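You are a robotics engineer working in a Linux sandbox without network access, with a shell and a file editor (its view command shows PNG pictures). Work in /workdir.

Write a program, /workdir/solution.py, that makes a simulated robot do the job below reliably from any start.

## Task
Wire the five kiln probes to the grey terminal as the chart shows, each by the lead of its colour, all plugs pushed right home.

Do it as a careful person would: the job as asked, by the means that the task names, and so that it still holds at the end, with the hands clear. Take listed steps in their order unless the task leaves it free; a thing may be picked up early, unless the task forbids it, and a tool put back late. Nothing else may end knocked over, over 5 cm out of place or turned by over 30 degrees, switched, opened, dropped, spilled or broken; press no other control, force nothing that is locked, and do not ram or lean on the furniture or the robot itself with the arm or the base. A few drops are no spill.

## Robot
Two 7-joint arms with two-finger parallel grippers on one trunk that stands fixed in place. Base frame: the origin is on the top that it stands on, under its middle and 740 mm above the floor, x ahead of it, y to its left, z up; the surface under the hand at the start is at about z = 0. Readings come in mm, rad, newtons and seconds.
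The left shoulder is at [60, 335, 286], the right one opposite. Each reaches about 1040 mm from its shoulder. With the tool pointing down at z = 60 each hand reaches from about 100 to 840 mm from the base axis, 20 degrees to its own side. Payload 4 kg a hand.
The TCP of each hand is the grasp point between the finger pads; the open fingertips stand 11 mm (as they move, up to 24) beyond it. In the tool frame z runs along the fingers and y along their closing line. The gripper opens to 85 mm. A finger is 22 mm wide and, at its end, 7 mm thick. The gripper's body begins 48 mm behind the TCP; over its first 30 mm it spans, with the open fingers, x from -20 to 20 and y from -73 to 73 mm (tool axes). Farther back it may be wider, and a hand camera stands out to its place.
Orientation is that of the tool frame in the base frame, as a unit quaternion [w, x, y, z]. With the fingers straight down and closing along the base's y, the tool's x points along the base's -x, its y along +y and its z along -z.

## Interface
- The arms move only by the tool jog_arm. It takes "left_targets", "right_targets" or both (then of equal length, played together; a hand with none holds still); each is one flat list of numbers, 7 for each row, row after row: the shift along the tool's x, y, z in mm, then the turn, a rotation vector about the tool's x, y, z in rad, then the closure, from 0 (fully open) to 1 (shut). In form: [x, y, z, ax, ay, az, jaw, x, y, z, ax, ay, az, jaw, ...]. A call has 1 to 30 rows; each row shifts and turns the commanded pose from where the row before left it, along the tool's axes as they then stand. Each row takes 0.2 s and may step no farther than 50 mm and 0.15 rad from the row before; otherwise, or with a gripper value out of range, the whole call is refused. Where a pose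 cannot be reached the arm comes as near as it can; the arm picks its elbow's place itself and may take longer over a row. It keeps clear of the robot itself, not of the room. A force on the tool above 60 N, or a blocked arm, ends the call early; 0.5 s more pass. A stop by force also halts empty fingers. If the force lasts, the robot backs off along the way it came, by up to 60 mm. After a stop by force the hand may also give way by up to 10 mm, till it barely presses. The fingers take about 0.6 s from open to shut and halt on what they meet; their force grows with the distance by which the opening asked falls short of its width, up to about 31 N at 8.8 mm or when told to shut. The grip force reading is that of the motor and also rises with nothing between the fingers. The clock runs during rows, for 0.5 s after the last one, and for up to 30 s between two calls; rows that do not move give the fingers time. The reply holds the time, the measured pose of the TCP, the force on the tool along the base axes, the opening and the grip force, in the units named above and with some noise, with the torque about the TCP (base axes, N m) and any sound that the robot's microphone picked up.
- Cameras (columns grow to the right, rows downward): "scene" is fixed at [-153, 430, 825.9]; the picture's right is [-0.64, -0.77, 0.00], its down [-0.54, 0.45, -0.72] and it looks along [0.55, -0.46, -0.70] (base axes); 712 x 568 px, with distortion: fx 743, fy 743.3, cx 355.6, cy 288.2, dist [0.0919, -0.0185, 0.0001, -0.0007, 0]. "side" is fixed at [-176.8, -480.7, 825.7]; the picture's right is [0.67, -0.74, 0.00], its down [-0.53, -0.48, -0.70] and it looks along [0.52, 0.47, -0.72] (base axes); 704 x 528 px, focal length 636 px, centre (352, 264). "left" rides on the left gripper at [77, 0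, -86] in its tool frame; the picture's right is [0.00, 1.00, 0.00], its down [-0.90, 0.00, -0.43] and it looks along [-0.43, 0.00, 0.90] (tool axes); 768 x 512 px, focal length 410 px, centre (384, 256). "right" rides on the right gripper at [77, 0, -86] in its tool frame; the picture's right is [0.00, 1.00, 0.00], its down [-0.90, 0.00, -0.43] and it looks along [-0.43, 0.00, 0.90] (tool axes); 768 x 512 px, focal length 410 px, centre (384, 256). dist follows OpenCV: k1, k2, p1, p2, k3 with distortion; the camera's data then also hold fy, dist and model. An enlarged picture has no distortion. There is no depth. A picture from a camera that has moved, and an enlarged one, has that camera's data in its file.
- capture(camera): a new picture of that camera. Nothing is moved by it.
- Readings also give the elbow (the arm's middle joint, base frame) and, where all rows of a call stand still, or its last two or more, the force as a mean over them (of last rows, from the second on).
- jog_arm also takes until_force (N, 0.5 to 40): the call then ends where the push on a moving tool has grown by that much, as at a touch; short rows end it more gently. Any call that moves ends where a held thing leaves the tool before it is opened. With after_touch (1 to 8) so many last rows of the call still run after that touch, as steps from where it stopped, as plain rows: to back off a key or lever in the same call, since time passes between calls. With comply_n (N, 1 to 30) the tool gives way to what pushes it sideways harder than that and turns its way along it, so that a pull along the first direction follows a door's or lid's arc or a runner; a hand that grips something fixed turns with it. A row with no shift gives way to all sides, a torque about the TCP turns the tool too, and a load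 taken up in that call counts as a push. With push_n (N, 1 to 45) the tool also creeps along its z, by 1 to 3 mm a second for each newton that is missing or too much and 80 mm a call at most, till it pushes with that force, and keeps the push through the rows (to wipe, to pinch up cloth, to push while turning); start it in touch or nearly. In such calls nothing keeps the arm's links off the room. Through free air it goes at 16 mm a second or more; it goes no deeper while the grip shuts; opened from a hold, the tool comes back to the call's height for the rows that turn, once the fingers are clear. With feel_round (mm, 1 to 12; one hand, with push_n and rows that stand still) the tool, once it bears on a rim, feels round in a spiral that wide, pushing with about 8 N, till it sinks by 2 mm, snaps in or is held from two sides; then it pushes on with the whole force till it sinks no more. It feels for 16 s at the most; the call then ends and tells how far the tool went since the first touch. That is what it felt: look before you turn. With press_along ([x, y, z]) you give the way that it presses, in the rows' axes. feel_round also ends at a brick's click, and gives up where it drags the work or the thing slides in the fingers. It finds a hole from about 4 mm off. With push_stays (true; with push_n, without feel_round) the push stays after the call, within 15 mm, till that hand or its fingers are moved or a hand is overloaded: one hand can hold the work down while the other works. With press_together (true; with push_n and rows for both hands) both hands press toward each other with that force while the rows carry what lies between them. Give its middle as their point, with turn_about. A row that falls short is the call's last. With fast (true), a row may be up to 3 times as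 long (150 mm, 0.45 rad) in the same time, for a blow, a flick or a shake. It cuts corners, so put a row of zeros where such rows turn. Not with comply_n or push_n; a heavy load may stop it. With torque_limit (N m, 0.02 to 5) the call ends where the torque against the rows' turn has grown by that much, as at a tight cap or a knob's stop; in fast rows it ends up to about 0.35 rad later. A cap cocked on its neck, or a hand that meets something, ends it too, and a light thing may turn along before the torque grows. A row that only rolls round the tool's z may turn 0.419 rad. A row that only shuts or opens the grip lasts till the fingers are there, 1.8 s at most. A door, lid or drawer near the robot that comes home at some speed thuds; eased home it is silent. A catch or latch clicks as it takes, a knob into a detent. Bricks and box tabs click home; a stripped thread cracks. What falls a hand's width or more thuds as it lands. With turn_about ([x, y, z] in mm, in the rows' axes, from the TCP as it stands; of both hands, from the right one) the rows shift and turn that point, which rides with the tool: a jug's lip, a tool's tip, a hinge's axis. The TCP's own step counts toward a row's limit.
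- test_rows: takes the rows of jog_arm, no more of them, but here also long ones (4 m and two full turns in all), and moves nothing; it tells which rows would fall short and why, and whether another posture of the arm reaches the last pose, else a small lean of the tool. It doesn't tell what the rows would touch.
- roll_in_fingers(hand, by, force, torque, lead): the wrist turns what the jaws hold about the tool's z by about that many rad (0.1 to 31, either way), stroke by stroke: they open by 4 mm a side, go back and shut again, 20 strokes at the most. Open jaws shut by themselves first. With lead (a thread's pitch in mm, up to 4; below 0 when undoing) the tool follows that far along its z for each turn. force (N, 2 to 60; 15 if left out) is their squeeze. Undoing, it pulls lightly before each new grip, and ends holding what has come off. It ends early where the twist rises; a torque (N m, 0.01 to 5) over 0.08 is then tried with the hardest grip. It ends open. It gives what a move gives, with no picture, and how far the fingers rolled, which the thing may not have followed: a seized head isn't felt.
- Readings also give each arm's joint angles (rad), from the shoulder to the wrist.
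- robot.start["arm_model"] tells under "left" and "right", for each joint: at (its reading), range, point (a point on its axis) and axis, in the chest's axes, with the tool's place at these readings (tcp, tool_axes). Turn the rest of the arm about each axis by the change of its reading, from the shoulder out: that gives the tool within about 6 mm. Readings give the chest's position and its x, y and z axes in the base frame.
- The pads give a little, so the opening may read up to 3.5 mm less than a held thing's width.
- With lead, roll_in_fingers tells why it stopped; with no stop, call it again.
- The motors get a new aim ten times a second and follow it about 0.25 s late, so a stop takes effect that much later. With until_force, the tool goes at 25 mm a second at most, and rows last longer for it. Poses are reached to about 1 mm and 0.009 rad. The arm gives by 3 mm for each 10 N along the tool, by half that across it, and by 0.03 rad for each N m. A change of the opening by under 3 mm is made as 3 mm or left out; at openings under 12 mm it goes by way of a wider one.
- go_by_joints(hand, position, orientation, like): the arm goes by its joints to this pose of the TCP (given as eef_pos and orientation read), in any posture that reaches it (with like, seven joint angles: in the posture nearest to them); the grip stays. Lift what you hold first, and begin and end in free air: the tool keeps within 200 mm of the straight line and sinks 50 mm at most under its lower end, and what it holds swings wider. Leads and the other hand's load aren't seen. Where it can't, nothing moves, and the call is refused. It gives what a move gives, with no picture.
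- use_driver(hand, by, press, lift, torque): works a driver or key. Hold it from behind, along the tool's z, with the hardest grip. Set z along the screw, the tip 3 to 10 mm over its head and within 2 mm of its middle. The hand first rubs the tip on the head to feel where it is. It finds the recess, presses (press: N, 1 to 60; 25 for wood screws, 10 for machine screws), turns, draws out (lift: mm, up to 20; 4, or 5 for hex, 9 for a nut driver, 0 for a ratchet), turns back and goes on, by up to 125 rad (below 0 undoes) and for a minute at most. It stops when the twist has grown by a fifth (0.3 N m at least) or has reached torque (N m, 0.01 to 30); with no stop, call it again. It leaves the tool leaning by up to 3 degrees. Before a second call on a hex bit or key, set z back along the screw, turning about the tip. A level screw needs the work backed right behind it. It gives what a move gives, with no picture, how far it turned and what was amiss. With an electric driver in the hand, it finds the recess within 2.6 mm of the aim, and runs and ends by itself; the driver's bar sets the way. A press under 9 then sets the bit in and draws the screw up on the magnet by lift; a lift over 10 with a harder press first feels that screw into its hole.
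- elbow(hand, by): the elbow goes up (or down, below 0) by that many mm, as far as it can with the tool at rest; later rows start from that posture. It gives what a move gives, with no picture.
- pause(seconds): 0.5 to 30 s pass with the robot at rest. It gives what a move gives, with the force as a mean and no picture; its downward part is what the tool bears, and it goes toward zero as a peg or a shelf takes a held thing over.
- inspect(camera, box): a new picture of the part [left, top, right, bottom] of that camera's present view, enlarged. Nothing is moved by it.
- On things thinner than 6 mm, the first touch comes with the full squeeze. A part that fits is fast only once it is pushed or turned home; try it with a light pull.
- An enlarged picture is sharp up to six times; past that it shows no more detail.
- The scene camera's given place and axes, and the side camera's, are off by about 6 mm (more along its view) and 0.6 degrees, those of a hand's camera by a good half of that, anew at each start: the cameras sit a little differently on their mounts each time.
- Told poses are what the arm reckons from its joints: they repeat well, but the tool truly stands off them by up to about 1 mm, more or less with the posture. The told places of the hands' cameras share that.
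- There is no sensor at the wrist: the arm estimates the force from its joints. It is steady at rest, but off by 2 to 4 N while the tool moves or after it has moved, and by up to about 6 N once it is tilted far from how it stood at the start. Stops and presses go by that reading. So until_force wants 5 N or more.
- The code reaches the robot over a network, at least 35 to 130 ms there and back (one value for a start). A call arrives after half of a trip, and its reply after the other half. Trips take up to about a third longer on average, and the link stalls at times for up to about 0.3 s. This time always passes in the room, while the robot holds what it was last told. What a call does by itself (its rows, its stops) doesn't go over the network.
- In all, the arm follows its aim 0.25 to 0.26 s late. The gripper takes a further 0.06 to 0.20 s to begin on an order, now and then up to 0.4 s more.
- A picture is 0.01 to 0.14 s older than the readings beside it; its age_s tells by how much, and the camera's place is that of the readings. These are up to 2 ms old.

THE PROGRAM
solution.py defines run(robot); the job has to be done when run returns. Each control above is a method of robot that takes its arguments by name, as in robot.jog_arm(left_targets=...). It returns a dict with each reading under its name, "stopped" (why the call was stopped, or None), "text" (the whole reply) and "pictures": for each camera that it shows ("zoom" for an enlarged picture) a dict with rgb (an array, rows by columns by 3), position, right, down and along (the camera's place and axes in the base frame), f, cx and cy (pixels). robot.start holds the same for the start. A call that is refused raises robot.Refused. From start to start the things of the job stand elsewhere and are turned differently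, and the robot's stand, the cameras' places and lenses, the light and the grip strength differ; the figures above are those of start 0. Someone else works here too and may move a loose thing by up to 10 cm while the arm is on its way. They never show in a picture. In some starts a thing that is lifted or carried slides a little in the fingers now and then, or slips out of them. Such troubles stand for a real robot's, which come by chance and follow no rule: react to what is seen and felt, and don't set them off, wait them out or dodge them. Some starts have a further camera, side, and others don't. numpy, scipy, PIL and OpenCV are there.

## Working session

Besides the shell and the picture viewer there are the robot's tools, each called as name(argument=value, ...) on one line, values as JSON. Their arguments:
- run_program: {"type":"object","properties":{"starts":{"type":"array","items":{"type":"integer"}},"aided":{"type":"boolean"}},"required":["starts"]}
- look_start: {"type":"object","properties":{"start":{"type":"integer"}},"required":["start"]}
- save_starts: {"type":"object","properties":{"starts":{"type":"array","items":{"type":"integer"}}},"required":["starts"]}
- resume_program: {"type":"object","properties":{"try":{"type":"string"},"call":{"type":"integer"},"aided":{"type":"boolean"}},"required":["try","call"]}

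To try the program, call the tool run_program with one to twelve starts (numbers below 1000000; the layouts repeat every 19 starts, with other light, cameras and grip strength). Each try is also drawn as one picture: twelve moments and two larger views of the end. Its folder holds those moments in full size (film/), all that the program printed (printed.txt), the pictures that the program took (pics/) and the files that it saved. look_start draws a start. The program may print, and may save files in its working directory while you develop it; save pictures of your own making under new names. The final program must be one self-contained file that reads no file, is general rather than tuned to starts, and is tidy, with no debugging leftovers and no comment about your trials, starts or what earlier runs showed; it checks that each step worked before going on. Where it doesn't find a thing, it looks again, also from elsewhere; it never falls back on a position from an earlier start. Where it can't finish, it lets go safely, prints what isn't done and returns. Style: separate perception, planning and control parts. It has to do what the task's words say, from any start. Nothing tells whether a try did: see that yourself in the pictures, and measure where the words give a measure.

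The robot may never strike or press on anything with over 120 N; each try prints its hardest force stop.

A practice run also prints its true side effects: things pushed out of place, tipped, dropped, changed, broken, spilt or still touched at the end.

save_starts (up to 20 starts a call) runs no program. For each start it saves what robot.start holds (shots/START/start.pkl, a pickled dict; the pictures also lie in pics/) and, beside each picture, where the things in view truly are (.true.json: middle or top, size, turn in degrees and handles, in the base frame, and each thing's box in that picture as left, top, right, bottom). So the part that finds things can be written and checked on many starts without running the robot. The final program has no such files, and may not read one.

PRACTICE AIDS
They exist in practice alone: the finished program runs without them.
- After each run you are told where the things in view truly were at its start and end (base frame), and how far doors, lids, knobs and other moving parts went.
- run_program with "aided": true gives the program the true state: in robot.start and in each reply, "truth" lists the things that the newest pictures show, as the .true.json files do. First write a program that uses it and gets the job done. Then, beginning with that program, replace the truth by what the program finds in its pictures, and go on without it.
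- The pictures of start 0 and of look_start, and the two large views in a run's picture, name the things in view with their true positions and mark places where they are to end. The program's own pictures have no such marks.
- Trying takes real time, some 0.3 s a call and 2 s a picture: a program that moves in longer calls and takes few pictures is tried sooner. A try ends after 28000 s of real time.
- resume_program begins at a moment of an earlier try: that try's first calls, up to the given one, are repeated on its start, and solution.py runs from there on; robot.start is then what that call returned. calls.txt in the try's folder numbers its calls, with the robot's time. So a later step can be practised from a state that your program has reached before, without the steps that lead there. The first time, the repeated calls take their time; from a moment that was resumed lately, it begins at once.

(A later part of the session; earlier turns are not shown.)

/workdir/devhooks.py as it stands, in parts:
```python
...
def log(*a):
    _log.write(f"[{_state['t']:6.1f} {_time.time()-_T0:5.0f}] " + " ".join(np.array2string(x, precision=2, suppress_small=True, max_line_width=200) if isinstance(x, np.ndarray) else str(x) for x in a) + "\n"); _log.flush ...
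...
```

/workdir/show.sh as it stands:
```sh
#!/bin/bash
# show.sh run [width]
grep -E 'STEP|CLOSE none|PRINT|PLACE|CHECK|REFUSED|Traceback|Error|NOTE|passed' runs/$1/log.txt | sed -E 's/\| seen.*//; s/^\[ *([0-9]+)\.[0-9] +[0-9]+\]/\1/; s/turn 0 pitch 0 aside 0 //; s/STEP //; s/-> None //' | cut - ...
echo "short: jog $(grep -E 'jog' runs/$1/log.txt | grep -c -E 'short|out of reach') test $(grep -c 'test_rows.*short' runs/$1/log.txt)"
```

run_program(starts=[39,43,44,45,46,48,49,51,52,53,54,55], aided=true)

```text
start 39: the simulator could not run this start; take another

start 43: the program ran to its end; ended at 719 s after 279 calls; force stops 0; side effects: none; picture: runs/012_start43/film.png
truly, at the start (base frame, mm): red lead middle [420.0, -109.0, 4.0]; red plug middle [335.0, 133.0, 7.0], turned -153.0 degrees; red plug middle [433.0, -364.0, 7.0], turned -5.0 degrees; yellow lead middle [206.0, 89.0, 3.0]; yellow plug middle [185.0, 347.0, 7.0], turned -176.0 degrees; yellow plug middle [227.0, -171.0, 7.0], turned 5.0 degrees; green lead middle [318.0, 50.0, 3.0]; green plug middle [339.0, 309.0, 7.0], turned 175.0 degrees; green plug middle [296.0, -209.0, 8.0], turned -26.0 degrees; black lead middle [418.0, 21.0, 3.0]; black plug middle [423.0, 280.0, 7.0], turned 2.0 degrees; black plug middle [358.0, -229.0, 7.0], turned 154.0 degrees; blue lead middle [296.0, -80.0, 3.0]; blue plug middle [258.0, 177.0, 7.0], turned 9.0 degrees; blue plug middle [332.0, -337.0, 7.0], turned -172.0 degrees; wiring chart middle [714.0, -45.0, 133.0], turned -90.0 degrees
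truly, at the end (base frame, mm): red lead middle [337.0, 202.0, 24.0]; red plug middle [455.0, 350.0, 50.0], turned 8.0 degrees; red plug middle [455.0, 50.0, 50.0], turned -91.0 degrees; yellow lead middle [332.0, 138.0, 25.0]; yellow plug middle [455.0, 275.0, 50.0], turned -85.0 degrees; yellow plug middle [455.0, 0.0, 50.0], turned 93.0 degrees; green lead middle [323.0, 130.0, 20.0]; green plug middle [455.0, 200.0, 50.0], turned -86.0 degrees; green plug middle [455.0, 100.0, 50.0], turned -91.0 degrees; black lead middle [366.0, -108.0, 18.0]; black plug middle [455.0, -100.0, 50.0], turned -89.0 degrees; black plug middle [455.0, -215.0, 50.0], turned -92.0 degrees; blue lead middle [330.0, -190.0, 23.0]; blue plug middle [455.0, -50.0, 50.0], turned -89.0 degrees; blue plug middle [455.0, -320.0, 50.0], turned -90.0 degrees; wiring chart middle [714.0, -45.0, 133.0], turned -90.0 degrees
All five probes are wired.

start 44: the program did not end by itself; ended at 328 s after 151 calls; force stops 0; side effects: kiln green lead a is still touched; picture: runs/012_start44/film.png
truly, at the start (base frame, mm): red lead middle [385.0, 27.0, 5.0]; red plug middle [417.0, 283.0, 7.0], turned -12.0 degrees; red plug middle [340.0, -226.0, 7.0], turned 172.0 degrees; yellow lead middle [202.0, 136.0, 3.0]; yellow plug middle [207.0, 396.0, 7.0], turned 179.0 degrees; yellow plug middle [198.0, -124.0, 7.0], turned 0.0 degrees; green lead middle [362.0, -114.0, 5.0]; green plug middle [402.0, 142.0, 7.0], turned -179.0 degrees; green plug middle [302.0, -366.0, 7.0], turned -15.0 degrees; black lead middle [353.0, 6.0, 4.0]; black plug middle [313.0, 263.0, 8.0], turned -3.0 degrees; black plug middle [390.0, -251.0, 7.0], turned -177.0 degrees; blue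 lead middle [321.0, 128.0, 3.0]; blue plug middle [322.0, 388.0, 7.0], turned 2.0 degrees; blue plug middle [316.0, -131.0, 7.0], turned 179.0 degrees
truly, at the end (base frame, mm): red lead middle [354.0, 210.0, 19.0]; red plug middle [455.0, 350.0, 50.0], turned -89.0 degrees; red plug middle [455.0, 50.0, 50.0], turned -90.0 degrees; yellow lead middle [202.0, 136.0, 3.0]; yellow plug middle [207.0, 396.0, 7.0], turned 179.0 degrees; yellow plug middle [198.0, -124.0, 7.0], turned 0.0 degrees; green lead middle [368.0, 102.0, 23.0]; green plug middle [407.0, 198.0, 49.0], turned -90.0 degrees; green plug middle [455.0, 100.0, 50.0], turned -90.0 degrees; black lead middle [341.0, 102.0, 9.0]; black plug middle [304.0, 346.0, 8.0], turned 19.0 degrees; black plug middle [240.0, -107.0, 8.0], turned 135.0 degrees; blue lead middle [330.0, 131.0, 3.0]; blue plug middle [323.0, 390.0, 8.0], turned 13.0 degrees; blue plug middle [317.0, -128.0, 8.0], turned 164.0 degrees; wiring chart middle [704.0, -76.0, 133.0], turned -93.0 degrees

start 45: the program ran to its end; ended at 855 s after 347 calls; force stops 0; side effects: none; picture: runs/012_start45/film.png
truly, at the start (base frame, mm): red lead middle [425.0, 83.0, 3.0]; red plug middle [419.0, 343.0, 7.0], turned 2.0 degrees; red plug middle [430.0, -177.0, 7.0], turned -179.0 degrees; yellow lead middle [165.0, -2.0, 3.0]; yellow plug middle [148.0, 258.0, 7.0], turned -176.0 degrees; yellow plug middle [184.0, -261.0, 7.0], turned 5.0 degrees; green lead middle [287.0, -7.0, 3.0]; green plug middle [288.0, 253.0, 7.0], turned 179.0 degrees; green plug middle [287.0, -267.0, 7.0], turned 0.0 degrees; black lead middle [392.0, -83.0, 3.0]; black plug middle [397.0, 177.0, 7.0], turned 178.0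 degrees; black plug middle [388.0, -343.0, 7.0], turned -1.0 degrees; blue lead middle [236.0, 79.0, 3.0]; blue plug middle [233.0, 339.0, 7.0], turned 1.0 degrees; blue plug middle [236.0, -181.0, 7.0], turned 180.0 degrees; wiring chart middle [700.0, -60.0, 133.0], turned -87.0 degrees
truly, at the end (base frame, mm): red lead middle [357.0, 176.0, 17.0]; red plug middle [455.0, 350.0, 50.0], turned -86.0 degrees; red plug middle [455.0, 50.0, 50.0], turned -91.0 degrees; yellow lead middle [332.0, 137.0, 26.0]; yellow plug middle [455.0, 275.0, 50.0], turned 88.0 degrees; yellow plug middle [455.0, 0.0, 50.0], turned 91.0 degrees; green lead middle [320.0, 142.0, 21.0]; green plug middle [455.0, 200.0, 50.0], turned -88.0 degrees; green plug middle [455.0, 100.0, 50.0], turned 96.0 degrees; black lead middle [384.0, -77.0, 28.0]; black plug middle [455.0, -100.0, 50.0], turned -89.0 degrees; black plug middle [455.0, -215.0, 50.0], turned 92.0 degrees; blue lead middle [331.0, -187.0, 22.0]; blue plug middle [455.0, -50.0, 50.0], turned -88.0 degrees; blue plug middle [455.0, -320.0, 50.0], turned -95.0 degrees; wiring chart middle [700.0, -60.0, 133.0], turned -87.0 degrees
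All five probes are wired.

start 46: the program did not end by itself; ended at 276 s after 145 calls; force stops 0; side effects: none; picture: runs/012_start46/film.png
truly, at the start (base frame, mm): red lead middle [332.0, -181.0, 3.0]; red plug middle [324.0, 79.0, 7.0], turned 2.0 degrees; red plug middle [338.0, -441.0, 7.0], turned -179.0 degrees; yellow lead middle [192.0, -89.0, 3.0]; yellow plug middle [169.0, 170.0, 7.0], turned -175.0 degrees; yellow plug middle [217.0, -348.0, 7.0], turned 6.0 degrees; green lead middle [307.0, -40.0, 3.0]; green plug middle [315.0, 220.0, 7.0], turned 178.0 degrees; green plug middle [301.0, -299.0, 7.0], turned -1.0 degrees; black lead middle [374.0, 50.0, 3.0]; black plug middle [345.0, 309.0, 7.0], turned -174.0 degrees; black plug middle [404.0, -208.0, 7.0], turned 7.0 degrees; blue lead middle [256.0, 16.0, 3.0]; blue plug middle [274.0, 275.0, 7.0], turned -4.0 degrees; blue plug middle [236.0, -243.0, 7.0], turned 175.0 degrees; wiring chart middle [692.0, -119.0, 133.0], turned -88.0 degrees
truly, at the end (base frame, mm): red lead middle [372.0, 105.0, 35.0]; red plug middle [455.0, 300.0, 50.0], turned -90.0 degrees; red plug middle [455.0, 0.0, 50.0], turned -91.0 degrees; yellow lead middle [192.0, -89.0, 3.0]; yellow plug middle [169.0, 170.0, 7.0], turned -175.0 degrees; yellow plug middle [217.0, -348.0, 7.0], turned 6.0 degrees; green lead middle [321.0, -24.0, 12.0]; green plug middle [455.0, 150.0, 50.0], turned 71.0 degrees; green plug middle [297.0, -276.0, 8.0], turned -179.0 degrees; black lead middle [357.0, -142.0, 23.0]; black plug middle [455.0, -150.0, 50.0], turned -88.0 degrees; black plug middle [455.0, -265.0, 50.0], turned 110.0 degrees; blue lead middle [256.0, 16.0, 3.0]; blue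 plug middle [274.0, 275.0, 7.0], turned -4.0 degrees; blue plug middle [236.0, -243.0, 7.0], turned 175.0 degrees; wiring chart middle [692.0, -119.0, 133.0], turned -88.0 degrees

start 48: the program ran to its end; ended at 1364 s after 593 calls; force stops 0; side effects: none; picture: runs/012_start48/film.png
truly, at the start (base frame, mm): red lead middle [386.0, -110.0, 4.0]; red plug middle [347.0, 147.0, 7.0], turned 7.0 degrees; red plug middle [425.0, -367.0, 7.0], turned -172.0 degrees; yellow lead middle [179.0, 55.0, 3.0]; yellow plug middle [191.0, 315.0, 7.0], turned 177.0 degrees; yellow plug middle [169.0, -205.0, 7.0], turned -2.0 degrees; green lead middle [307.0, 8.0, 3.0]; green plug middle [317.0, 268.0, 7.0], turned 177.0 degrees; green plug middle [297.0, -252.0, 7.0], turned -2.0 degrees; black lead middle [366.0, -7.0, 3.0]; black plug middle [366.0, 253.0, 7.0], turned 180.0 degrees; black plug middle [366.0, -267.0, 7.0], turned 1.0 degrees; blue lead middle [248.0, -49.0, 3.0]; blue plug middle [270.0, 210.0, 7.0], turned -4.0 degrees; blue plug middle [225.0, -308.0, 7.0], turned 174.0 degrees; wiring chart middle [698.0, -55.0, 133.0], turned -93.0 degrees
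truly, at the end (base frame, mm): red lead middle [382.0, 153.0, 31.0]; red plug middle [455.0, 350.0, 50.0], turned 90.0 degrees; red plug middle [455.0, 50.0, 50.0], turned 91.0 degrees; yellow lead middle [332.0, 136.0, 25.0]; yellow plug middle [455.0, 275.0, 50.0], turned -86.0 degrees; yellow plug middle [455.0, 0.0, 50.0], turned -95.0 degrees; green lead middle [321.0, 143.0, 20.0]; green plug middle [455.0, 200.0, 50.0], turned -66.0 degrees; green plug middle [455.0, 100.0, 50.0], turned -93.0 degrees; black lead middle [385.0, -71.0, 29.0]; black plug middle [455.0, -100.0, 50.0], turned -87.0 degrees; black plug middle [455.0, -215.0, 50.0], turned 90.0 degrees; blue lead middle [337.0, -202.0, 23.0]; blue plug middle [455.0, -50.0, 50.0], turned -88.0 degrees; blue plug middle [455.0, -320.0, 50.0], turned -91.0 degrees; wiring chart middle [698.0, -55.0, 133.0], turned -93.0 degrees
The blue plug needs another try: the pin found no way in.
The blue plug needs another try: the arm didn't get there.
The yellow plug needs another try: the arm didn't get there.
All five probes are wired.

start 49: the program did not end by itself; ended at 718 s after 283 calls; force stops 0; side effects: kiln yellow lead b is still touched; picture: runs/012_start49/film.png
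truly, at the start (base frame, mm): red lead middle [344.0, -94.0, 3.0]; red plug middle [343.0, 166.0, 7.0], turned -3.0 degrees; red plug middle [336.0, -353.0, 7.0], turned 179.0 degrees; yellow lead middle [195.0, -23.0, 3.0]; yellow plug middle [189.0, 236.0, 7.0], turned -179.0 degrees; yellow plug middle [202.0, -283.0, 7.0], turned 2.0 degrees; green lead middle [339.0, 15.0, 3.0]; green plug middle [396.0, 269.0, 7.0], turned 167.0 degrees; green plug middle [282.0, -238.0, 7.0], turned -12.0 degrees; black lead middle [384.0, -118.0, 3.0]; black plug middle [377.0, 142.0, 7.0], turned -179.0 degrees; black plug middle [393.0, -378.0, 7.0], turned 2.0 degrees; blue lead middle [232.0, -121.0, 3.0]; blue plug middle [261.0, 137.0, 7.0], turned -6.0 degrees; blue plug middle [202.0, -380.0, 7.0], turned 173.0 degrees; wiring chart middle [691.0, -180.0, 133.0], turned -96.0 degrees
truly, at the end (base frame, mm): red lead middle [362.0, 65.0, 22.0]; red plug middle [455.0, 250.0, 50.0], turned 87.0 degrees; red plug middle [455.0, -50.0, 50.0], turned -90.0 degrees; yellow lead middle [227.0, 27.0, 13.0]; yellow plug middle [181.0, 264.0, 8.0], turned -10.0 degrees; yellow plug middle [407.0, -104.0, 51.0], turned 87.0 degrees; green lead middle [357.0, 40.0, 25.0]; green plug middle [455.0, 100.0, 50.0], turned 89.0 degrees; green plug middle [455.0, 0.0, 50.0], turned -91.0 degrees; black lead middle [364.0, -188.0, 24.0]; black plug middle [455.0, -200.0, 50.0], turned -89.0 degrees; black plug middle [455.0, -315.0, 50.0], turned 91.0 degrees; blue lead middle [330.0, -286.0, 23.0]; blue plug middle [455.0, -150.0, 50.0], turned -89.0 degrees; blue plug middle [455.0, -420.0, 50.0], turned -92.0 degrees; wiring chart middle [691.0, -180.0, 133.0], turned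 -96.0 degrees

start 51: the program did not end by itself; ended at 160 s after 101 calls; force stops 0; side effects: kiln red lead b is still touched; picture: runs/012_start51/film.png
truly, at the start (base frame, mm): red lead middle [298.0, -134.0, 4.0]; red plug middle [311.0, 116.0, 7.0], turned -17.0 degrees; red plug middle [313.0, -388.0, 7.0], turned 177.0 degrees; yellow lead middle [124.0, 6.0, 3.0]; yellow plug middle [137.0, 266.0, 7.0], turned 177.0 degrees; yellow plug middle [112.0, -254.0, 7.0], turned -2.0 degrees; green lead middle [255.0, -166.0, 3.0]; green plug middle [251.0, 94.0, 7.0], turned -180.0 degrees; green plug middle [259.0, -426.0, 7.0], turned 1.0 degrees; black lead middle [316.0, -4.0, 3.0]; black plug middle [328.0, 250.0, 7.0], turned 1.0 degrees; black plug middle [234.0, -246.0, 8.0], turned 155.0 degrees; blue lead middle [198.0, -130.0, 3.0]; blue plug middle [184.0, 129.0, 7.0], turned 4.0 degrees; blue plug middle [212.0, -390.0, 7.0], turned -177.0 degrees; wiring chart middle [646.0, -120.0, 133.0], turned -89.0 degrees
truly, at the end (base frame, mm): red lead middle [269.0, 151.0, 26.0]; red plug middle [405.0, 300.0, 50.0], turned 94.0 degrees; red plug middle [360.0, 0.0, 51.0], turned 84.0 degrees; yellow lead middle [124.0, 6.0, 3.0]; yellow plug middle [137.0, 266.0, 7.0], turned 177.0 degrees; yellow plug middle [112.0, -254.0, 7.0], turned -2.0 degrees; green lead middle [255.0, -166.0, 3.0]; green plug middle [250.0, 94.0, 8.0], turned 168.0 degrees; green plug middle [258.0, -426.0, 8.0], turned 8.0 degrees; black lead middle [341.0, -166.0, 20.0]; black plug middle [405.0, -150.0, 50.0], turned -87.0 degrees; black plug middle [405.0, -265.0, 50.0], turned 89.0 degrees; blue lead middle [198.0, -130.0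, 3.0]; blue plug middle [184.0, 129.0, 7.0], turned 4.0 degrees; blue plug middle [212.0, -390.0, 7.0], turned -177.0 degrees; wiring chart middle [646.0, -120.0, 133.0], turned -89.0 degrees

start 52: the program ran to its end; ended at 845 s after 376 calls; force stops 0; side effects: none; picture: runs/012_start52/film.png
truly, at the start (base frame, mm): red lead middle [360.0, -79.0, 3.0]; red plug middle [323.0, 179.0, 7.0], turned 8.0 degrees; red plug middle [395.0, -336.0, 7.0], turned -173.0 degrees; yellow lead middle [251.0, 159.0, 3.0]; yellow plug middle [285.0, 417.0, 7.0], turned 172.0 degrees; yellow plug middle [218.0, -99.0, 7.0], turned -7.0 degrees; green lead middle [310.0, 74.0, 3.0]; green plug middle [328.0, 334.0, 7.0], turned 176.0 degrees; green plug middle [293.0, -185.0, 7.0], turned -3.0 degrees; black lead middle [430.0, 45.0, 3.0]; black plug middle [435.0, 305.0, 7.0], turned 179.0 degrees; black plug middle [429.0, -215.0, 7.0], turned 0.0 degrees; blue lead middle [250.0, -42.0, 4.0]; blue plug middle [177.0, 198.0, 7.0], turned 34.0 degrees; blue plug middle [259.0, -300.0, 7.0], turned -180.0 degrees; wiring chart middle [693.0, -27.0, 133.0], turned -96.0 degrees
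truly, at the end (base frame, mm): red lead middle [360.0, 234.0, 24.0]; red plug middle [455.0, 400.0, 50.0], turned 91.0 degrees; red plug middle [455.0, 100.0, 50.0], turned -90.0 degrees; yellow lead middle [357.0, 152.0, 19.0]; yellow plug middle [455.0, 325.0, 50.0], turned -86.0 degrees; yellow plug middle [455.0, 50.0, 50.0], turned -93.0 degrees; green lead middle [321.0, 190.0, 22.0]; green plug middle [455.0, 250.0, 50.0], turned -86.0 degrees; green plug middle [455.0, 150.0, 50.0], turned -93.0 degrees; black lead middle [381.0, -28.0, 29.0]; black plug middle [455.0, -50.0, 50.0], turned -89.0 degrees; black plug middle [455.0, -165.0, 50.0], turned 92.0 degrees; blue lead middle [344.0, -116.0, 17.0]; blue plug middle [455.0, 0.0, 50.0], turned -90.0 degrees; blue plug middle [455.0, -270.0, 50.0], turned -95.0 degrees; wiring chart middle [693.0, -27.0, 133.0], turned -96.0 degrees
All five probes are wired.

start 53: the program ran to its end; ended at 896 s after 367 calls; force stops 0; side effects: none; picture: runs/012_start53/film.png
truly, at the start (base frame, mm): red lead middle [337.0, -15.0, 3.0]; red plug middle [342.0, 245.0, 7.0], turned -1.0 degrees; red plug middle [331.0, -275.0, 7.0], turned 178.0 degrees; yellow lead middle [208.0, 53.0, 3.0]; yellow plug middle [211.0, 313.0, 7.0], turned 179.0 degrees; yellow plug middle [206.0, -207.0, 7.0], turned 0.0 degrees; green lead middle [294.0, -14.0, 3.0]; green plug middle [294.0, 246.0, 7.0], turned 180.0 degrees; green plug middle [295.0, -274.0, 7.0], turned 1.0 degrees; black lead middle [414.0, 21.0, 3.0]; black plug middle [398.0, 281.0, 7.0], turned -177.0 degrees; black plug middle [433.0, -238.0, 7.0], turned 4.0 degrees; blue lead middle [251.0, -11.0, 3.0]; blue plug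 middle [253.0, 248.0, 7.0], turned 0.0 degrees; blue plug middle [247.0, -272.0, 7.0], turned 179.0 degrees; wiring chart middle [709.0, -75.0, 133.0], turned -92.0 degrees
truly, at the end (base frame, mm): red lead middle [338.0, 202.0, 21.0]; red plug middle [455.0, 350.0, 50.0], turned -87.0 degrees; red plug middle [455.0, 50.0, 50.0], turned -91.0 degrees; yellow lead middle [332.0, 141.0, 24.0]; yellow plug middle [455.0, 275.0, 50.0], turned -89.0 degrees; yellow plug middle [455.0, 0.0, 50.0], turned -90.0 degrees; green lead middle [338.0, 93.0, 24.0]; green plug middle [455.0, 200.0, 50.0], turned 89.0 degrees; green plug middle [455.0, 100.0, 50.0], turned 91.0 degrees; black lead middle [353.0, -87.0, 31.0]; black plug middle [455.0, -100.0, 50.0], turned -89.0 degrees; black plug middle [455.0, -215.0, 50.0], turned -90.0 degrees; blue lead middle [330.0, -186.0, 23.0]; blue plug middle [455.0, -50.0, 50.0], turned -87.0 degrees; blue plug middle [455.0, -320.0, 50.0], turned -91.0 degrees; wiring chart middle [709.0, -75.0, 133.0], turned -92.0 degrees
The green plug needs another try: the arm didn't get there.
All five probes are wired.

start 54: the program ran to its end; ended at 880 s after 329 calls; force stops 0; side effects: none; picture: runs/012_start54/film.png
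truly, at the start (base frame, mm): red lead middle [363.0, -110.0, 3.0]; red plug middle [356.0, 150.0, 7.0], turned 4.0 degrees; red plug middle [386.0, -370.0, 7.0], turned -174.0 degrees; yellow lead middle [186.0, -26.0, 3.0]; yellow plug middle [160.0, 232.0, 7.0], turned -175.0 degrees; yellow plug middle [212.0, -285.0, 7.0], turned 6.0 degrees; green lead middle [321.0, -84.0, 3.0]; green plug middle [311.0, 176.0, 7.0], turned -178.0 degrees; green plug middle [332.0, -343.0, 7.0], turned 3.0 degrees; black lead middle [376.0, -14.0, 3.0]; black plug middle [357.0, 246.0, 7.0], turned -176.0 degrees; black plug middle [397.0, -273.0, 7.0], turned 5.0 degrees; blue lead middle [231.0, 55.0, 3.0]; blue plug middle [207.0, 314.0, 7.0], turned 6.0 degrees; blue plug middle [253.0, -204.0, 7.0], turned -175.0 degrees; wiring chart middle [695.0, -55.0, 133.0], turned -94.0 degrees
truly, at the end (base frame, mm): red lead middle [362.0, 167.0, 29.0]; red plug middle [455.0, 350.0, 50.0], turned -87.0 degrees; red plug middle [455.0, 50.0, 50.0], turned -90.0 degrees; yellow lead middle [331.0, 131.0, 25.0]; yellow plug middle [455.0, 275.0, 50.0], turned -88.0 degrees; yellow plug middle [455.0, 0.0, 50.0], turned 92.0 degrees; green lead middle [320.0, 151.0, 20.0]; green plug middle [455.0, 200.0, 50.0], turned 48.0 degrees; green plug middle [455.0, 100.0, 50.0], turned -94.0 degrees; black lead middle [392.0, -77.0, 37.0]; black plug middle [455.0, -100.0, 50.0], turned 87.0 degrees; black plug middle [455.0, -215.0, 50.0], turned 90.0 degrees; blue lead middle [331.0, -188.0, 22.0]; blue plug middle [455.0, -50.0, 50.0], turned -86.0 degrees; blue plug middle [455.0, -320.0, 50.0], turned 104.0 degrees; wiring chart middle [695.0, -55.0, 133.0], turned -94.0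 degrees
All five probes are wired.

start 55: the program ran to its end; ended at 873 s after 325 calls; force stops 0; side effects: none; picture: runs/012_start55/film.png
truly, at the start (base frame, mm): red lead middle [343.0, -155.0, 4.0]; red plug middle [315.0, 104.0, 7.0], turned 5.0 degrees; red plug middle [364.0, -414.0, 7.0], turned -175.0 degrees; yellow lead middle [185.0, -109.0, 3.0]; yellow plug middle [171.0, 150.0, 7.0], turned -177.0 degrees; yellow plug middle [199.0, -369.0, 7.0], turned 4.0 degrees; green lead middle [337.0, -45.0, 5.0]; green plug middle [334.0, 211.0, 7.0], turned -2.0 degrees; green plug middle [427.0, -269.0, 8.0], turned -95.0 degrees; black lead middle [362.0, 59.0, 3.0]; black plug middle [346.0, 319.0, 7.0], turned -177.0 degrees; black plug middle [381.0, -200.0, 7.0], turned 4.0 degrees; blue lead middle [295.0, -137.0, 3.0]; blue plug middle [268.0, 122.0, 7.0], turned 6.0 degrees; blue plug middle [322.0, -395.0, 7.0], turned -175.0 degrees; wiring chart middle [700.0, -109.0, 133.0], turned -89.0 degrees
truly, at the end (base frame, mm): red lead middle [367.0, 104.0, 34.0]; red plug middle [454.0, 300.0, 50.0], turned -89.0 degrees; red plug middle [455.0, 0.0, 50.0], turned -92.0 degrees; yellow lead middle [333.0, 92.0, 24.0]; yellow plug middle [455.0, 225.0, 50.0], turned 86.0 degrees; yellow plug middle [455.0, -50.0, 50.0], turned -95.0 degrees; green lead middle [385.0, 53.0, 29.0]; green plug middle [455.0, 150.0, 50.0], turned -91.0 degrees; green plug middle [455.0, 50.0, 50.0], turned 90.0 degrees; black lead middle [356.0, -141.0, 25.0]; black plug middle [455.0, -150.0, 50.0], turned -89.0 degrees; black plug middle [455.0, -265.0, 50.0], turned -150.0 degrees; blue lead middle [330.0, -238.0, 23.0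]; blue plug middle [455.0, -100.0, 50.0], turned -88.0 degrees; blue plug middle [455.0, -370.0, 50.0], turned -94.0 degrees; wiring chart middle [700.0, -109.0, 133.0], turned -89.0 degrees
The green plug needs another try: the arm didn't get there.
The green plug needs another try: the arm didn't get there.
All five probes are wired.
```

```bash
cd /workdir; for s in 44 46 49 51; do echo == $s; tail -n 3 runs/012_start$s/log.txt | sed -E 's/ q \[[^]]*\]//' | cut -c1-220; tail -n 3 runs/012_start$s/printed.txt; tail -n 2 runs/012_start$s/calls.txt; ls -la --time-style=full-iso runs/012_start$s/log.txt; done; ls runs | grep 012; for s in 43 45 48 52 53 54 55; do tail -n 1 runs/012_start$s/log.txt | cut -c1-20; done; df -h /workdir | tail -1; free -m
```

```text
== 44
[ 322.5  1134] #149   jog l 6  [299.4, 74.4, 131.2] yaw 139.0 pitch 0.1 F [0.5, 1.6, -0.3] op 14.9 36.6  
[ 327.4  1149] #150   jog l 20  [393.5, 197.4, 68.0] yaw 0.3 pitch -0.1 F [-1.9, 0.4, 1.1] op 14.9 37.5  
[ 327.4  1151] #151 PIC p037 inspect {'camera': 'left', 'box': [305, 234, 472, 510]}
150 327.4 s jog_arm
151 327.7 s inspect
-rw-r--r-- 1 agent agent 27279 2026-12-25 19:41:54.133824625 +0000 runs/012_start44/log.txt
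== 46
[ 274.2   909] #143   jog r 1  [421.2, -200.1, 380.5] yaw -0.2 pitch -22.0 F [-0.2, 2.7, 0.0] op 85.0 0.1  
[ 274.2   911] #144 PIC p036 capture {'camera': 'left'}
[ 274.2   915] #145 PIC p037 capture {'camera': 'right'}
144 274.5 s capture
145 275.8 s capture
-rw-r--r-- 1 agent agent 26675 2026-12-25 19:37:56.906403047 +0000 runs/012_start46/log.txt
== 49
[ 714.6  1946] #281   jog r 6  [285.9, -114.8, 129.3] yaw -81.5 pitch 0.0 F [1.2, -1.4, 0.0] op 14.7 42.2  
[ 717.9  1951] #282   jog r 13  [392.8, -102.6, 70.6] yaw -0.2 pitch 0.1 F [2.3, -1.9, 0.8] op 14.7 41.7  
[ 717.9  1952] #283 PIC p063 inspect {'camera': 'right', 'box': [296, 224, 462, 501]}
282 717.9 s jog_arm
283 718.2 s inspect
-rw-r--r-- 1 agent agent 51692 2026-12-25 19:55:14.032028996 +0000 runs/012_start49/log.txt
== 51
[ 156.9   297] #99   jog r 6  [321.5, -85.2, 130.2] yaw -76.4 pitch -0.1 F [-0.1, -1.8, -1.0] op 14.8 36.8  
[ 159.8   304] #100   jog r 12  [344.6, -0.5, 69.8] yaw 0.0 pitch 0.0 F [-0.1, -1.3, 0.9] op 14.8 36.7  
[ 159.8   305] #101 PIC p028 inspect {'camera': 'right', 'box': [287, 212, 458, 497]}
100 159.8 s jog_arm
101 159.9 s inspect
-rw-r--r-- 1 agent agent 18537 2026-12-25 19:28:21.820542594 +0000 runs/012_start51/log.txt
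012_start39
012_start43
012_start44
012_start45
012_start46
012_start48
012_start49
012_start51
012_start52
012_start53
012_start54
012_start55
[ 718.8  2358] #279 
[ 854.9  2552] #347 
[1363.6  3148] #593 
[ 845.3  2567] #376 
[ 896.0  2640] #367 
[ 880.1  2483] #329 
[ 873.1  2575] #325 
/dev/vda        252G  3.9G   78G   5% /
               total        used        free      shared  buff/cache   available
Mem:            3984         371        3219          13         618        3613
Swap:              0           0           0
```

```bash
cd /workdir && ./show.sh 012_start39 110 | tail -n 8; tail -n 6 runs/012_start39/log.txt | sed -E 's/ q \[[^]]*\]//' | cut -c1-200; cat runs/012_start39/printed.txt; for s in 48 55; do echo == $s; ./show.sh 012_start$s 120; done
```

```text
175 PLACE [266.31 100.55] yaw 73
216 right green barrel at [ 371. -351.] yaw -66 -> [458. 101.] cost -0.36 risk 0.00 p031 
265 left green barrel at [264. 153.] yaw 120 -> [458. 201.] cost -1.24 risk 0.00 p035 
337 left blue barrel at [314. 269.] yaw 84 -> [458. -51.] cost 0.93 risk 0.00 p039 
406 right blue ends at [ 258. -261.] yaw -80 turn 90 pitch -20 aside 0 cost 0.81 risk 0.00 p043 
422 PLACE [ 303.35 -186.1 ] yaw -80
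449 right blue barrel at [ 309. -185.] yaw -48 -> [ 458. -321.] cost -1.18 risk 0.14 p046 
short: jog 0 test 0
[ 485.3  1381] #214   jog l 8  [415.8, 200.0, 379.1] yaw -0.5 pitch -22.0 F [-0.4, 1.1, -0.7] op 84.8 0.1  
[ 485.3  1381] #214   jog r 8  [417.9, -200.4, 378.9] yaw 0.2 pitch -21.9 F [-0.1, 1.2, -0.9] op 27.6 0.0  
[ 486.8  1382] #215   jog l 1  [415.9, 200.1, 379.2] yaw -0.4 pitch -22.0 F [-0.7, 1.5, -1.1] op 84.8 0.0  
[ 486.8  1382] #215   jog r 1  [417.8, -200.5, 378.8] yaw 0.2 pitch -21.9 F [-0.1, 1.2, -0.8] op 85.2 0.0  
[ 486.8  1383] #216 PIC p049 capture {'camera': 'left'}
[ 486.8  1386] #217 PIC p050 capture {'camera': 'right'}
== 48
18 right black barrel at [ 368. -273.] yaw -90 -> [ 462. -216.] cost -1.69 risk 0.00 p011 
56 left black barrel at [367. 234.] yaw 85 -> [ 463. -100.] cost -3.52 risk 0.00 p015 
95 right red barrel at [ 389. -377.] yaw -82 -> [459.  49.] cost -0.41 risk 0.00 p019 
137 left red barrel at [319. 177.] yaw 90 -> [459. 350.] cost -1.18 risk 0.19 p023 
198 left green barrel at [317. 272.] yaw 87 -> [459. 200.] cost 0.46 risk 0.00 p027 
255 right green barrel at [ 296. -232.] yaw -90 -> [459.  99.] cost -1.31 risk 0.00 p031 
343 right blue ends at [ 225. -313.] yaw -96 turn 90 pitch -20 aside 0 cost 2.69 risk 0.00 p035 
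358 PLACE [ 314.55 -208.56] yaw -96
417 right blue barrel at [ 359. -234.] yaw -45 -> [ 460. -321.] cost -0.81 risk 0.52 p038 
458 PRINT The blue plug needs another try: the pin found no way in.
486 left blue barrel at [247.  89.] yaw 88 -> [464. -49.] cost 1.65 risk 0.02 p042 
603 left blue barrel at [ 305. -170.] yaw 46 cost 0.60 risk 0.00 p046 
615 PLACE [ 253.25 -162.  ] yaw 46
636 left blue barrel at [ 274. -188.] yaw 26 cost 1.43 risk 0.07 p049 
648 PLACE [ 258.91 -243.34] yaw 21
670 left blue barrel at [ 264. -252.] yaw -14 cost 2.11 risk 0.00 p052 
713 PLACE [ 214.57 -274.37] yaw -15
730 left blue ends at [ 217. -278.] yaw -30 turn 90 pitch 0 aside 0 cost 3.29 risk 0.00 p055 
746 PLACE [ 246.39 -235.15] yaw -7
773 left blue barrel at [ 248. -235.] yaw -9 cost 3.53 risk 0.00 p058 
786 PLACE [ 213.48 -275.19] yaw -9
788 PRINT The blue plug needs another try: the arm didn't get there.
807 left blue ends at [ 215. -273.] yaw -30 turn 90 pitch 0 aside 0 cost 4.69 risk 0.00 p061 
824 PLACE [ 243.4  -230.31] yaw -10
849 left blue ends at [ 246. -229.] yaw -9 turn 90 pitch 0 aside 0 cost 5.32 risk 0.00 p064 
866 PLACE [ 259.76 -185.04] yaw -11
891 left blue ends at [ 260. -183.] yaw -0 turn 90 pitch 0 aside 0 cost 5.96 risk 0.00 p067 
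909 PLACE [ 259.36 -228.96] yaw -3
934 left blue cable at [ 164. -206.] yaw 145 cost 6.41 risk 0.00 p070 
978 left yellow pin at [ 164. -203.] yaw -117 cost 4.02 risk 0.00 p073 
998 PRINT The yellow plug needs another try: the arm didn't get there.
1025 left yellow barrel at [ 149. -238.] yaw -112 cost 4.15 risk 0.06 p076 
1044 PLACE [ 296.61 -192.58] yaw -112
1071 right blue cable at [ 235. -114.] yaw -50 cost 5.88 risk 0.05 p079 
1112 right blue barrel at [276. -83.] yaw -41 -> [ 460. -321.] cost -0.90 risk 0.32 p082 
1168 right yellow neck at [ 321. -164.] yaw -43 cost 4.16 risk 0.00 p086 
1185 PLACE [292.7  -77.28] yaw -47
1209 right yellow barrel at [304. -81.] yaw -36 -> [459.  -1.] cost 0.50 risk 0.00 p089 
1260 right yellow barrel at [189. 274.] yaw 59 turn 180 pitch 0 aside 0 cost 1.23 risk 0.02 p093 
1275 PLACE [307.11 151.55] yaw 56
1306 left yellow barrel at [308. 152.] yaw 43 -> [459. 275.] cost -1.31 risk 0.00 p096 
1360 CHECK p099 [('red', 29.5), ('yellow', 30.0), ('green', 29.5), ('red', 29.5), ('green', 29.0)]
1360 CHECK p100 [('blue', 29.5), ('black', 28.0), ('yellow', 26.0), ('blue', 26.0), ('black', 27.0)]
1360 PRINT All five probes are wired.
short: jog 7 test 5
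== 55
19 right red barrel at [ 365. -420.] yaw -84 -> [460.  -1.] cost -0.36 risk 0.00 p011 
45 left red barrel at [301. 207.] yaw 94 -> [458. 300.] cost -1.33 risk 0.00 p015 
80 right green ends at [ 440. -295.] yaw -70 turn -90 pitch -20 aside 0 cost 0.46 risk 0.00 p019 
95 PLACE [ 350.52 -323.98] yaw -95
124 right green barrel at [ 344. -340.] yaw -104 -> [460.  50.] cost -0.45 risk 0.00 p022 
158 left green barrel at [325. 214.] yaw 77 -> [459. 150.] cost -1.09 risk 0.30 p026 
169 PRINT The green plug needs another try: the arm didn't get there.
194 left green barrel at [322. 196.] yaw 76 -> [459. 150.] cost 0.26 risk 0.14 p029 
206 PRINT The green plug needs another try: the arm didn't get there.
232 left green ends at [322. 189.] yaw 78 turn -90 pitch 0 aside 0 cost 0.45 risk 0.00 p032 
283 PLACE [221.44  68.73] yaw 71
314 left green ends at [184.  95.] yaw 96 turn -90 pitch 0 aside 0 cost 1.54 risk 0.00 p035 
331 PLACE [138.42  67.04] yaw 98
387 left green barrel at [135.  70.] yaw 110 -> [459. 150.] cost 2.16 risk 0.00 p038 
429 right black barrel at [ 380. -206.] yaw -87 -> [ 458. -265.] cost -1.76 risk 0.00 p042 
498 left black barrel at [350. 173.] yaw 85 -> [ 458. -150.] cost -3.47 risk 0.00 p046 
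598 right blue barrel at [ 321. -401.] yaw -84 -> [ 459. -370.] cost 0.61 risk 0.00 p050 
636 left blue barrel at [268.  58.] yaw 90 -> [ 458. -100.] cost -1.23 risk 0.00 p054 
704 right yellow ends at [167. 161.] yaw 93 turn -90 pitch 0 aside 0 cost 2.83 risk 0.00 p058 
721 PLACE [273.65 156.82] yaw 93
748 left yellow barrel at [272. 162.] yaw 92 -> [459. 225.] cost 1.10 risk 0.00 p061 
788 left yellow ends at [ 218. -185.] yaw -98 turn 90 pitch 0 aside 0 cost 0.91 risk 0.00 p065 
805 PLACE [ 265.56 -141.03] yaw -97
830 right yellow barrel at [ 263. -141.] yaw -93 -> [460. -51.] cost -1.22 risk 0.00 p068 
870 CHECK p071 [('red', 31.0), ('yellow', 29.5), ('green', 28.0), ('red', 28.5), ('green', 28.5)]
870 CHECK p072 [('blue', 29.5), ('black', 29.5), ('yellow', 30.5), ('blue', 29.5), ('black', 29.5)]
870 PRINT All five probes are wired.
short: jog 0 test 0
```

```bash
cd /workdir && cat > lg.sh <<'EOF'
#!/bin/bash
# lg.sh run t0 t1 : the log between two sim times, shortened
awk -v a=$2 -v b=$3 '{t=substr($0,2,6)+0; if(t>=a&&t<=b)print}' runs/$1/log.txt | grep -v ' PIC ' | sed -E "s/^\[ *([0-9]+)\.[0-9] +[0-9]+\]/\1/; s/ +/ /g; s/\{'until_force': ([0-9]+)\}/U\1/; s/stopped in row ([0-9]+) \([a-z]+ hand\):/STOP\1/; s/\| seen.*//; $([ -z "$4" ] && echo 's/ q \[[^]]*\]//')" | cut -c1-${W:-150}
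EOF
chmod +x lg.sh; ./lg.sh 012_start48 417 460; echo; ./lg.sh 012_start55 158 175
```

```text
417 #198 jog l 1 [418.0, 199.5, 379.2] yaw -0.0 pitch -21.9 F [1.3, -0.3, 0.1] op 85.3 0.0 
417 #198 jog r 1 [419.4, -200.0, 379.5] yaw 0.3 pitch -21.8 F [0.3, -0.4, 0.4] op 85.3 0.0 
417 STEP right blue barrel at [ 359. -234.] yaw -45 turn 0 pitch 0 aside 0 -> [ 460. -321.] cost -0.81 risk 0.52 p038 
421 #202 jog l 8 [500.9, 459.9, 379.6] yaw 57.1 pitch -0.1 F [-0.1, 0.1, 0.1] op 85.0 0.1 
421 #202 jog r 8 [344.1, -220.8, 130.6] yaw -45.0 pitch 0.1 F [1.6, -0.8, -0.7] op 85.3 0.0 
421 CLOSE [ 359.72 -233.97] yaw -43 score 1.00 TRUE blue plug [355.0, -228.0, 8.0] rel [-12.6 3.1 122.6] tilt 90
424 #204 jog r 4 [345.3, -220.0, 44.2] yaw -43.3 pitch -0.1 F [0.0, -0.3, 1.8] op 23.8 0.0 
426 #205 jog r 5 U6 [345.2, -219.3, 27.2] yaw -43.3 pitch -0.0 F [-0.5, 0.3, 1.8] op 23.8 0.0 
427 #206 jog r 1 [345.2, -219.4, 27.4] yaw -43.3 pitch -0.0 F [-0.5, 0.2, 2.0] op 14.8 30.2 
429 #207 jog r 6 [319.9, -196.9, 130.1] yaw -43.4 pitch 0.0 F [0.3, -0.7, 0.3] op 14.8 30.9 
431 #208 jog r 8 [394.0, -322.1, 70.4] yaw 0.0 pitch 0.0 F [0.4, 0.5, 1.4] op 14.8 30.5 
431 HOLD 19.0 19.8 1.3 sup 0.47 prior 20.6 19.9 p040
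431 MOUTH [ 460.83 -320.99] was [ 459.75 -321.25] TRUE blue plug [407.0, -321.0, 50.0] rel [-13. 1. 20.4] tilt 90
433 #210 jog r 2 [405.8, -319.9, 68.7] yaw -0.1 pitch 0.0 F [-0.4, -0.5, 0.2] op 14.8 30.0 
435 #211 jog r 5 U8 [414.0, -320.3, 68.8] yaw -0.1 pitch -0.3 F [0.4, -0.8, 0.5] op 14.8 30.5 STOP5 force 
436 #212 jog r 1 [407.4, -320.4, 69.0] yaw -0.1 pitch 0.1 F [1.2, -0.5, 0.3] op 14.8 30.6 
437 #213 jog r 1 [405.8, -321.0, 71.6] yaw -0.1 pitch 0.1 F [0.7, -0.6, -0.8] op 14.8 31.2 
439 #214 jog r 5 U8 [413.4, -321.4, 71.5] yaw -0.1 pitch -0.6 F [0.1, 0.8, -1.7] op 14.8 30.9 STOP5 force 
439 #215 jog r 1 [408.0, -321.2, 71.4] yaw -0.1 pitch -0.0 F [1.0, 0.0, -0.7] op 14.8 31.2 
440 #216 jog r 1 [405.1, -321.1, 66.9] yaw -0.1 pitch -0.1 F [0.9, -0.2, 0.4] op 14.8 31.1 
442 #217 jog r 5 U8 [412.2, -320.4, 67.2] yaw -0.1 pitch -0.1 F [-0.2, -1.6, -0.6] op 14.8 31.2 STOP5 force 
443 #218 jog r 1 [405.4, -320.8, 66.7] yaw -0.1 pitch -0.1 F [1.3, -0.7, -0.5] op 14.8 30.9 
444 #219 jog r 1 [406.2, -318.7, 69.1] yaw 0.3 pitch -0.3 F [0.1, -1.2, -0.7] op 14.8 31.2 
446 #220 jog r 5 U8 [412.5, -318.8, 69.0] yaw 0.1 pitch -0.3 F [0.0, -1.2, 1.1] op 14.8 31.0 STOP5 force 
447 #221 jog r 1 [407.2, -318.5, 69.1] yaw 0.2 pitch -0.1 F [1.7, -0.8, 0.5] op 14.8 31.1 
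448 #222 jog r 1 [405.6, -322.9, 68.9] yaw 0.2 pitch -0.2 F [0.8, 0.8, 1.1] op 14.8 30.7 
450 #223 jog r 5 U8 [412.6, -323.2, 68.7] yaw 0.2 pitch -0.6 F [0.5, -0.6, 1.9] op 14.8 30.4 STOP5 force 
451 #224 jog r 1 [406.5, -323.9, 68.9] yaw -0.2 pitch -0.0 F [1.5, -0.6, 1.0] op 14.8 31.2 
452 #225 jog r 1 [405.3, -320.9, 74.4] yaw 0.3 pitch 0.1 F [1.2, -2.0, 0.4] op 14.8 30.7 
453 #226 jog r 5 U8 [411.4, -320.4, 74.5] yaw 0.3 pitch 0.1 F [-1.0, -1.6, 2.0] op 14.8 30.7 STOP5 force 
454 #227 jog r 1 [405.5, -320.7, 74.1] yaw 0.3 pitch 0.2 F [1.1, -1.2, -0.2] op 14.8 31.0 
455 #228 jog r 1 [405.6, -321.0, 64.0] yaw -0.2 pitch -0.1 F [1.6, -1.0, 1.3] op 14.8 30.8 
457 #229 jog r 5 U8 [411.8, -320.8, 64.1] yaw -0.1 pitch -0.2 F [-1.8, 0.2, -1.3] op 14.8 31.2 STOP5 force 
458 #230 jog r 1 [405.8, -321.5, 64.1] yaw -0.1 pitch -0.1 F [-0.8, 0.3, -1.1] op 14.8 30.8 
458 PRINT The blue plug needs another try: the pin found no way in.
459 #231 jog r 1 [393.9, -320.7, 64.8] yaw -0.1 pitch -0.0 F [1.0, 0.6, 0.4] op 14.8 31.1 

158 #90 jog l 1 [418.1, 199.7, 379.8] yaw -0.1 pitch -22.0 F [0.2, 2.3, -0.5] op 84.8 0.0 
158 #90 jog r 1 [418.1, -200.5, 378.4] yaw -0.2 pitch -22.0 F [0.1, -1.0, -1.4] op 85.3 0.1 
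158 STEP left green barrel at [325. 214.] yaw 77 turn 0 pitch 0 aside 0 -> [459. 150.] cost -1.09 risk 0.30 p026 
163 #94 jog l 11 [320.8, 194.3, 130.1] yaw 77.5 pitch -0.1 F [-1.5, 0.9, 1.0] op 84.8 0.1 
163 #94 jog r 11 [499.8, -459.9, 380.7] yaw -57.4 pitch 0.2 F [0.7, -1.4, 0.3] op 85.3 0.0 
163 CLOSE [327.98 209.67] yaw 77 score 0.86 TRUE green plug [327.0, 203.0, 8.0] rel [-10. -4.3 122.1] tilt 90
164 #96 jog l 4 [323.9, 190.7, 45.0] yaw 77.1 pitch 0.2 F [-1.7, 1.1, -0.5] op 24.4 0.0 
166 #97 jog l 5 U6 [323.0, 189.9, 26.7] yaw 77.1 pitch 0.2 F [-1.7, 0.9, 0.3] op 24.4 0.1 
167 #98 jog l 1 [324.6, 190.0, 29.2] yaw 76.9 pitch 0.0 F [-2.2, 0.8, 5.9] op 14.7 26.3 
169 #99 jog l 6 [321.1, 169.1, 122.2] yaw 78.0 pitch 1.2 F [20.0, 30.1, -15.3] op 14.7 25.5 
169 PRINT The green plug needs another try: the arm didn't get there.
172 #100 jog l 4 U18 [320.0, 163.4, 65.7] yaw 77.7 pitch -0.1 F [12.5, 18.4, -0.6] op 14.7 25.2 
175 #101 jog l 10 U6 [324.3, 167.9, 41.0] yaw 78.2 pitch 0.6 F [3.6, 10.5, 0.9] op 14.7 26.1 STOP9 force 
```

```bash
cd /workdir && python3 steps.py 012_start48 6 17
```

```text
26 steps
```

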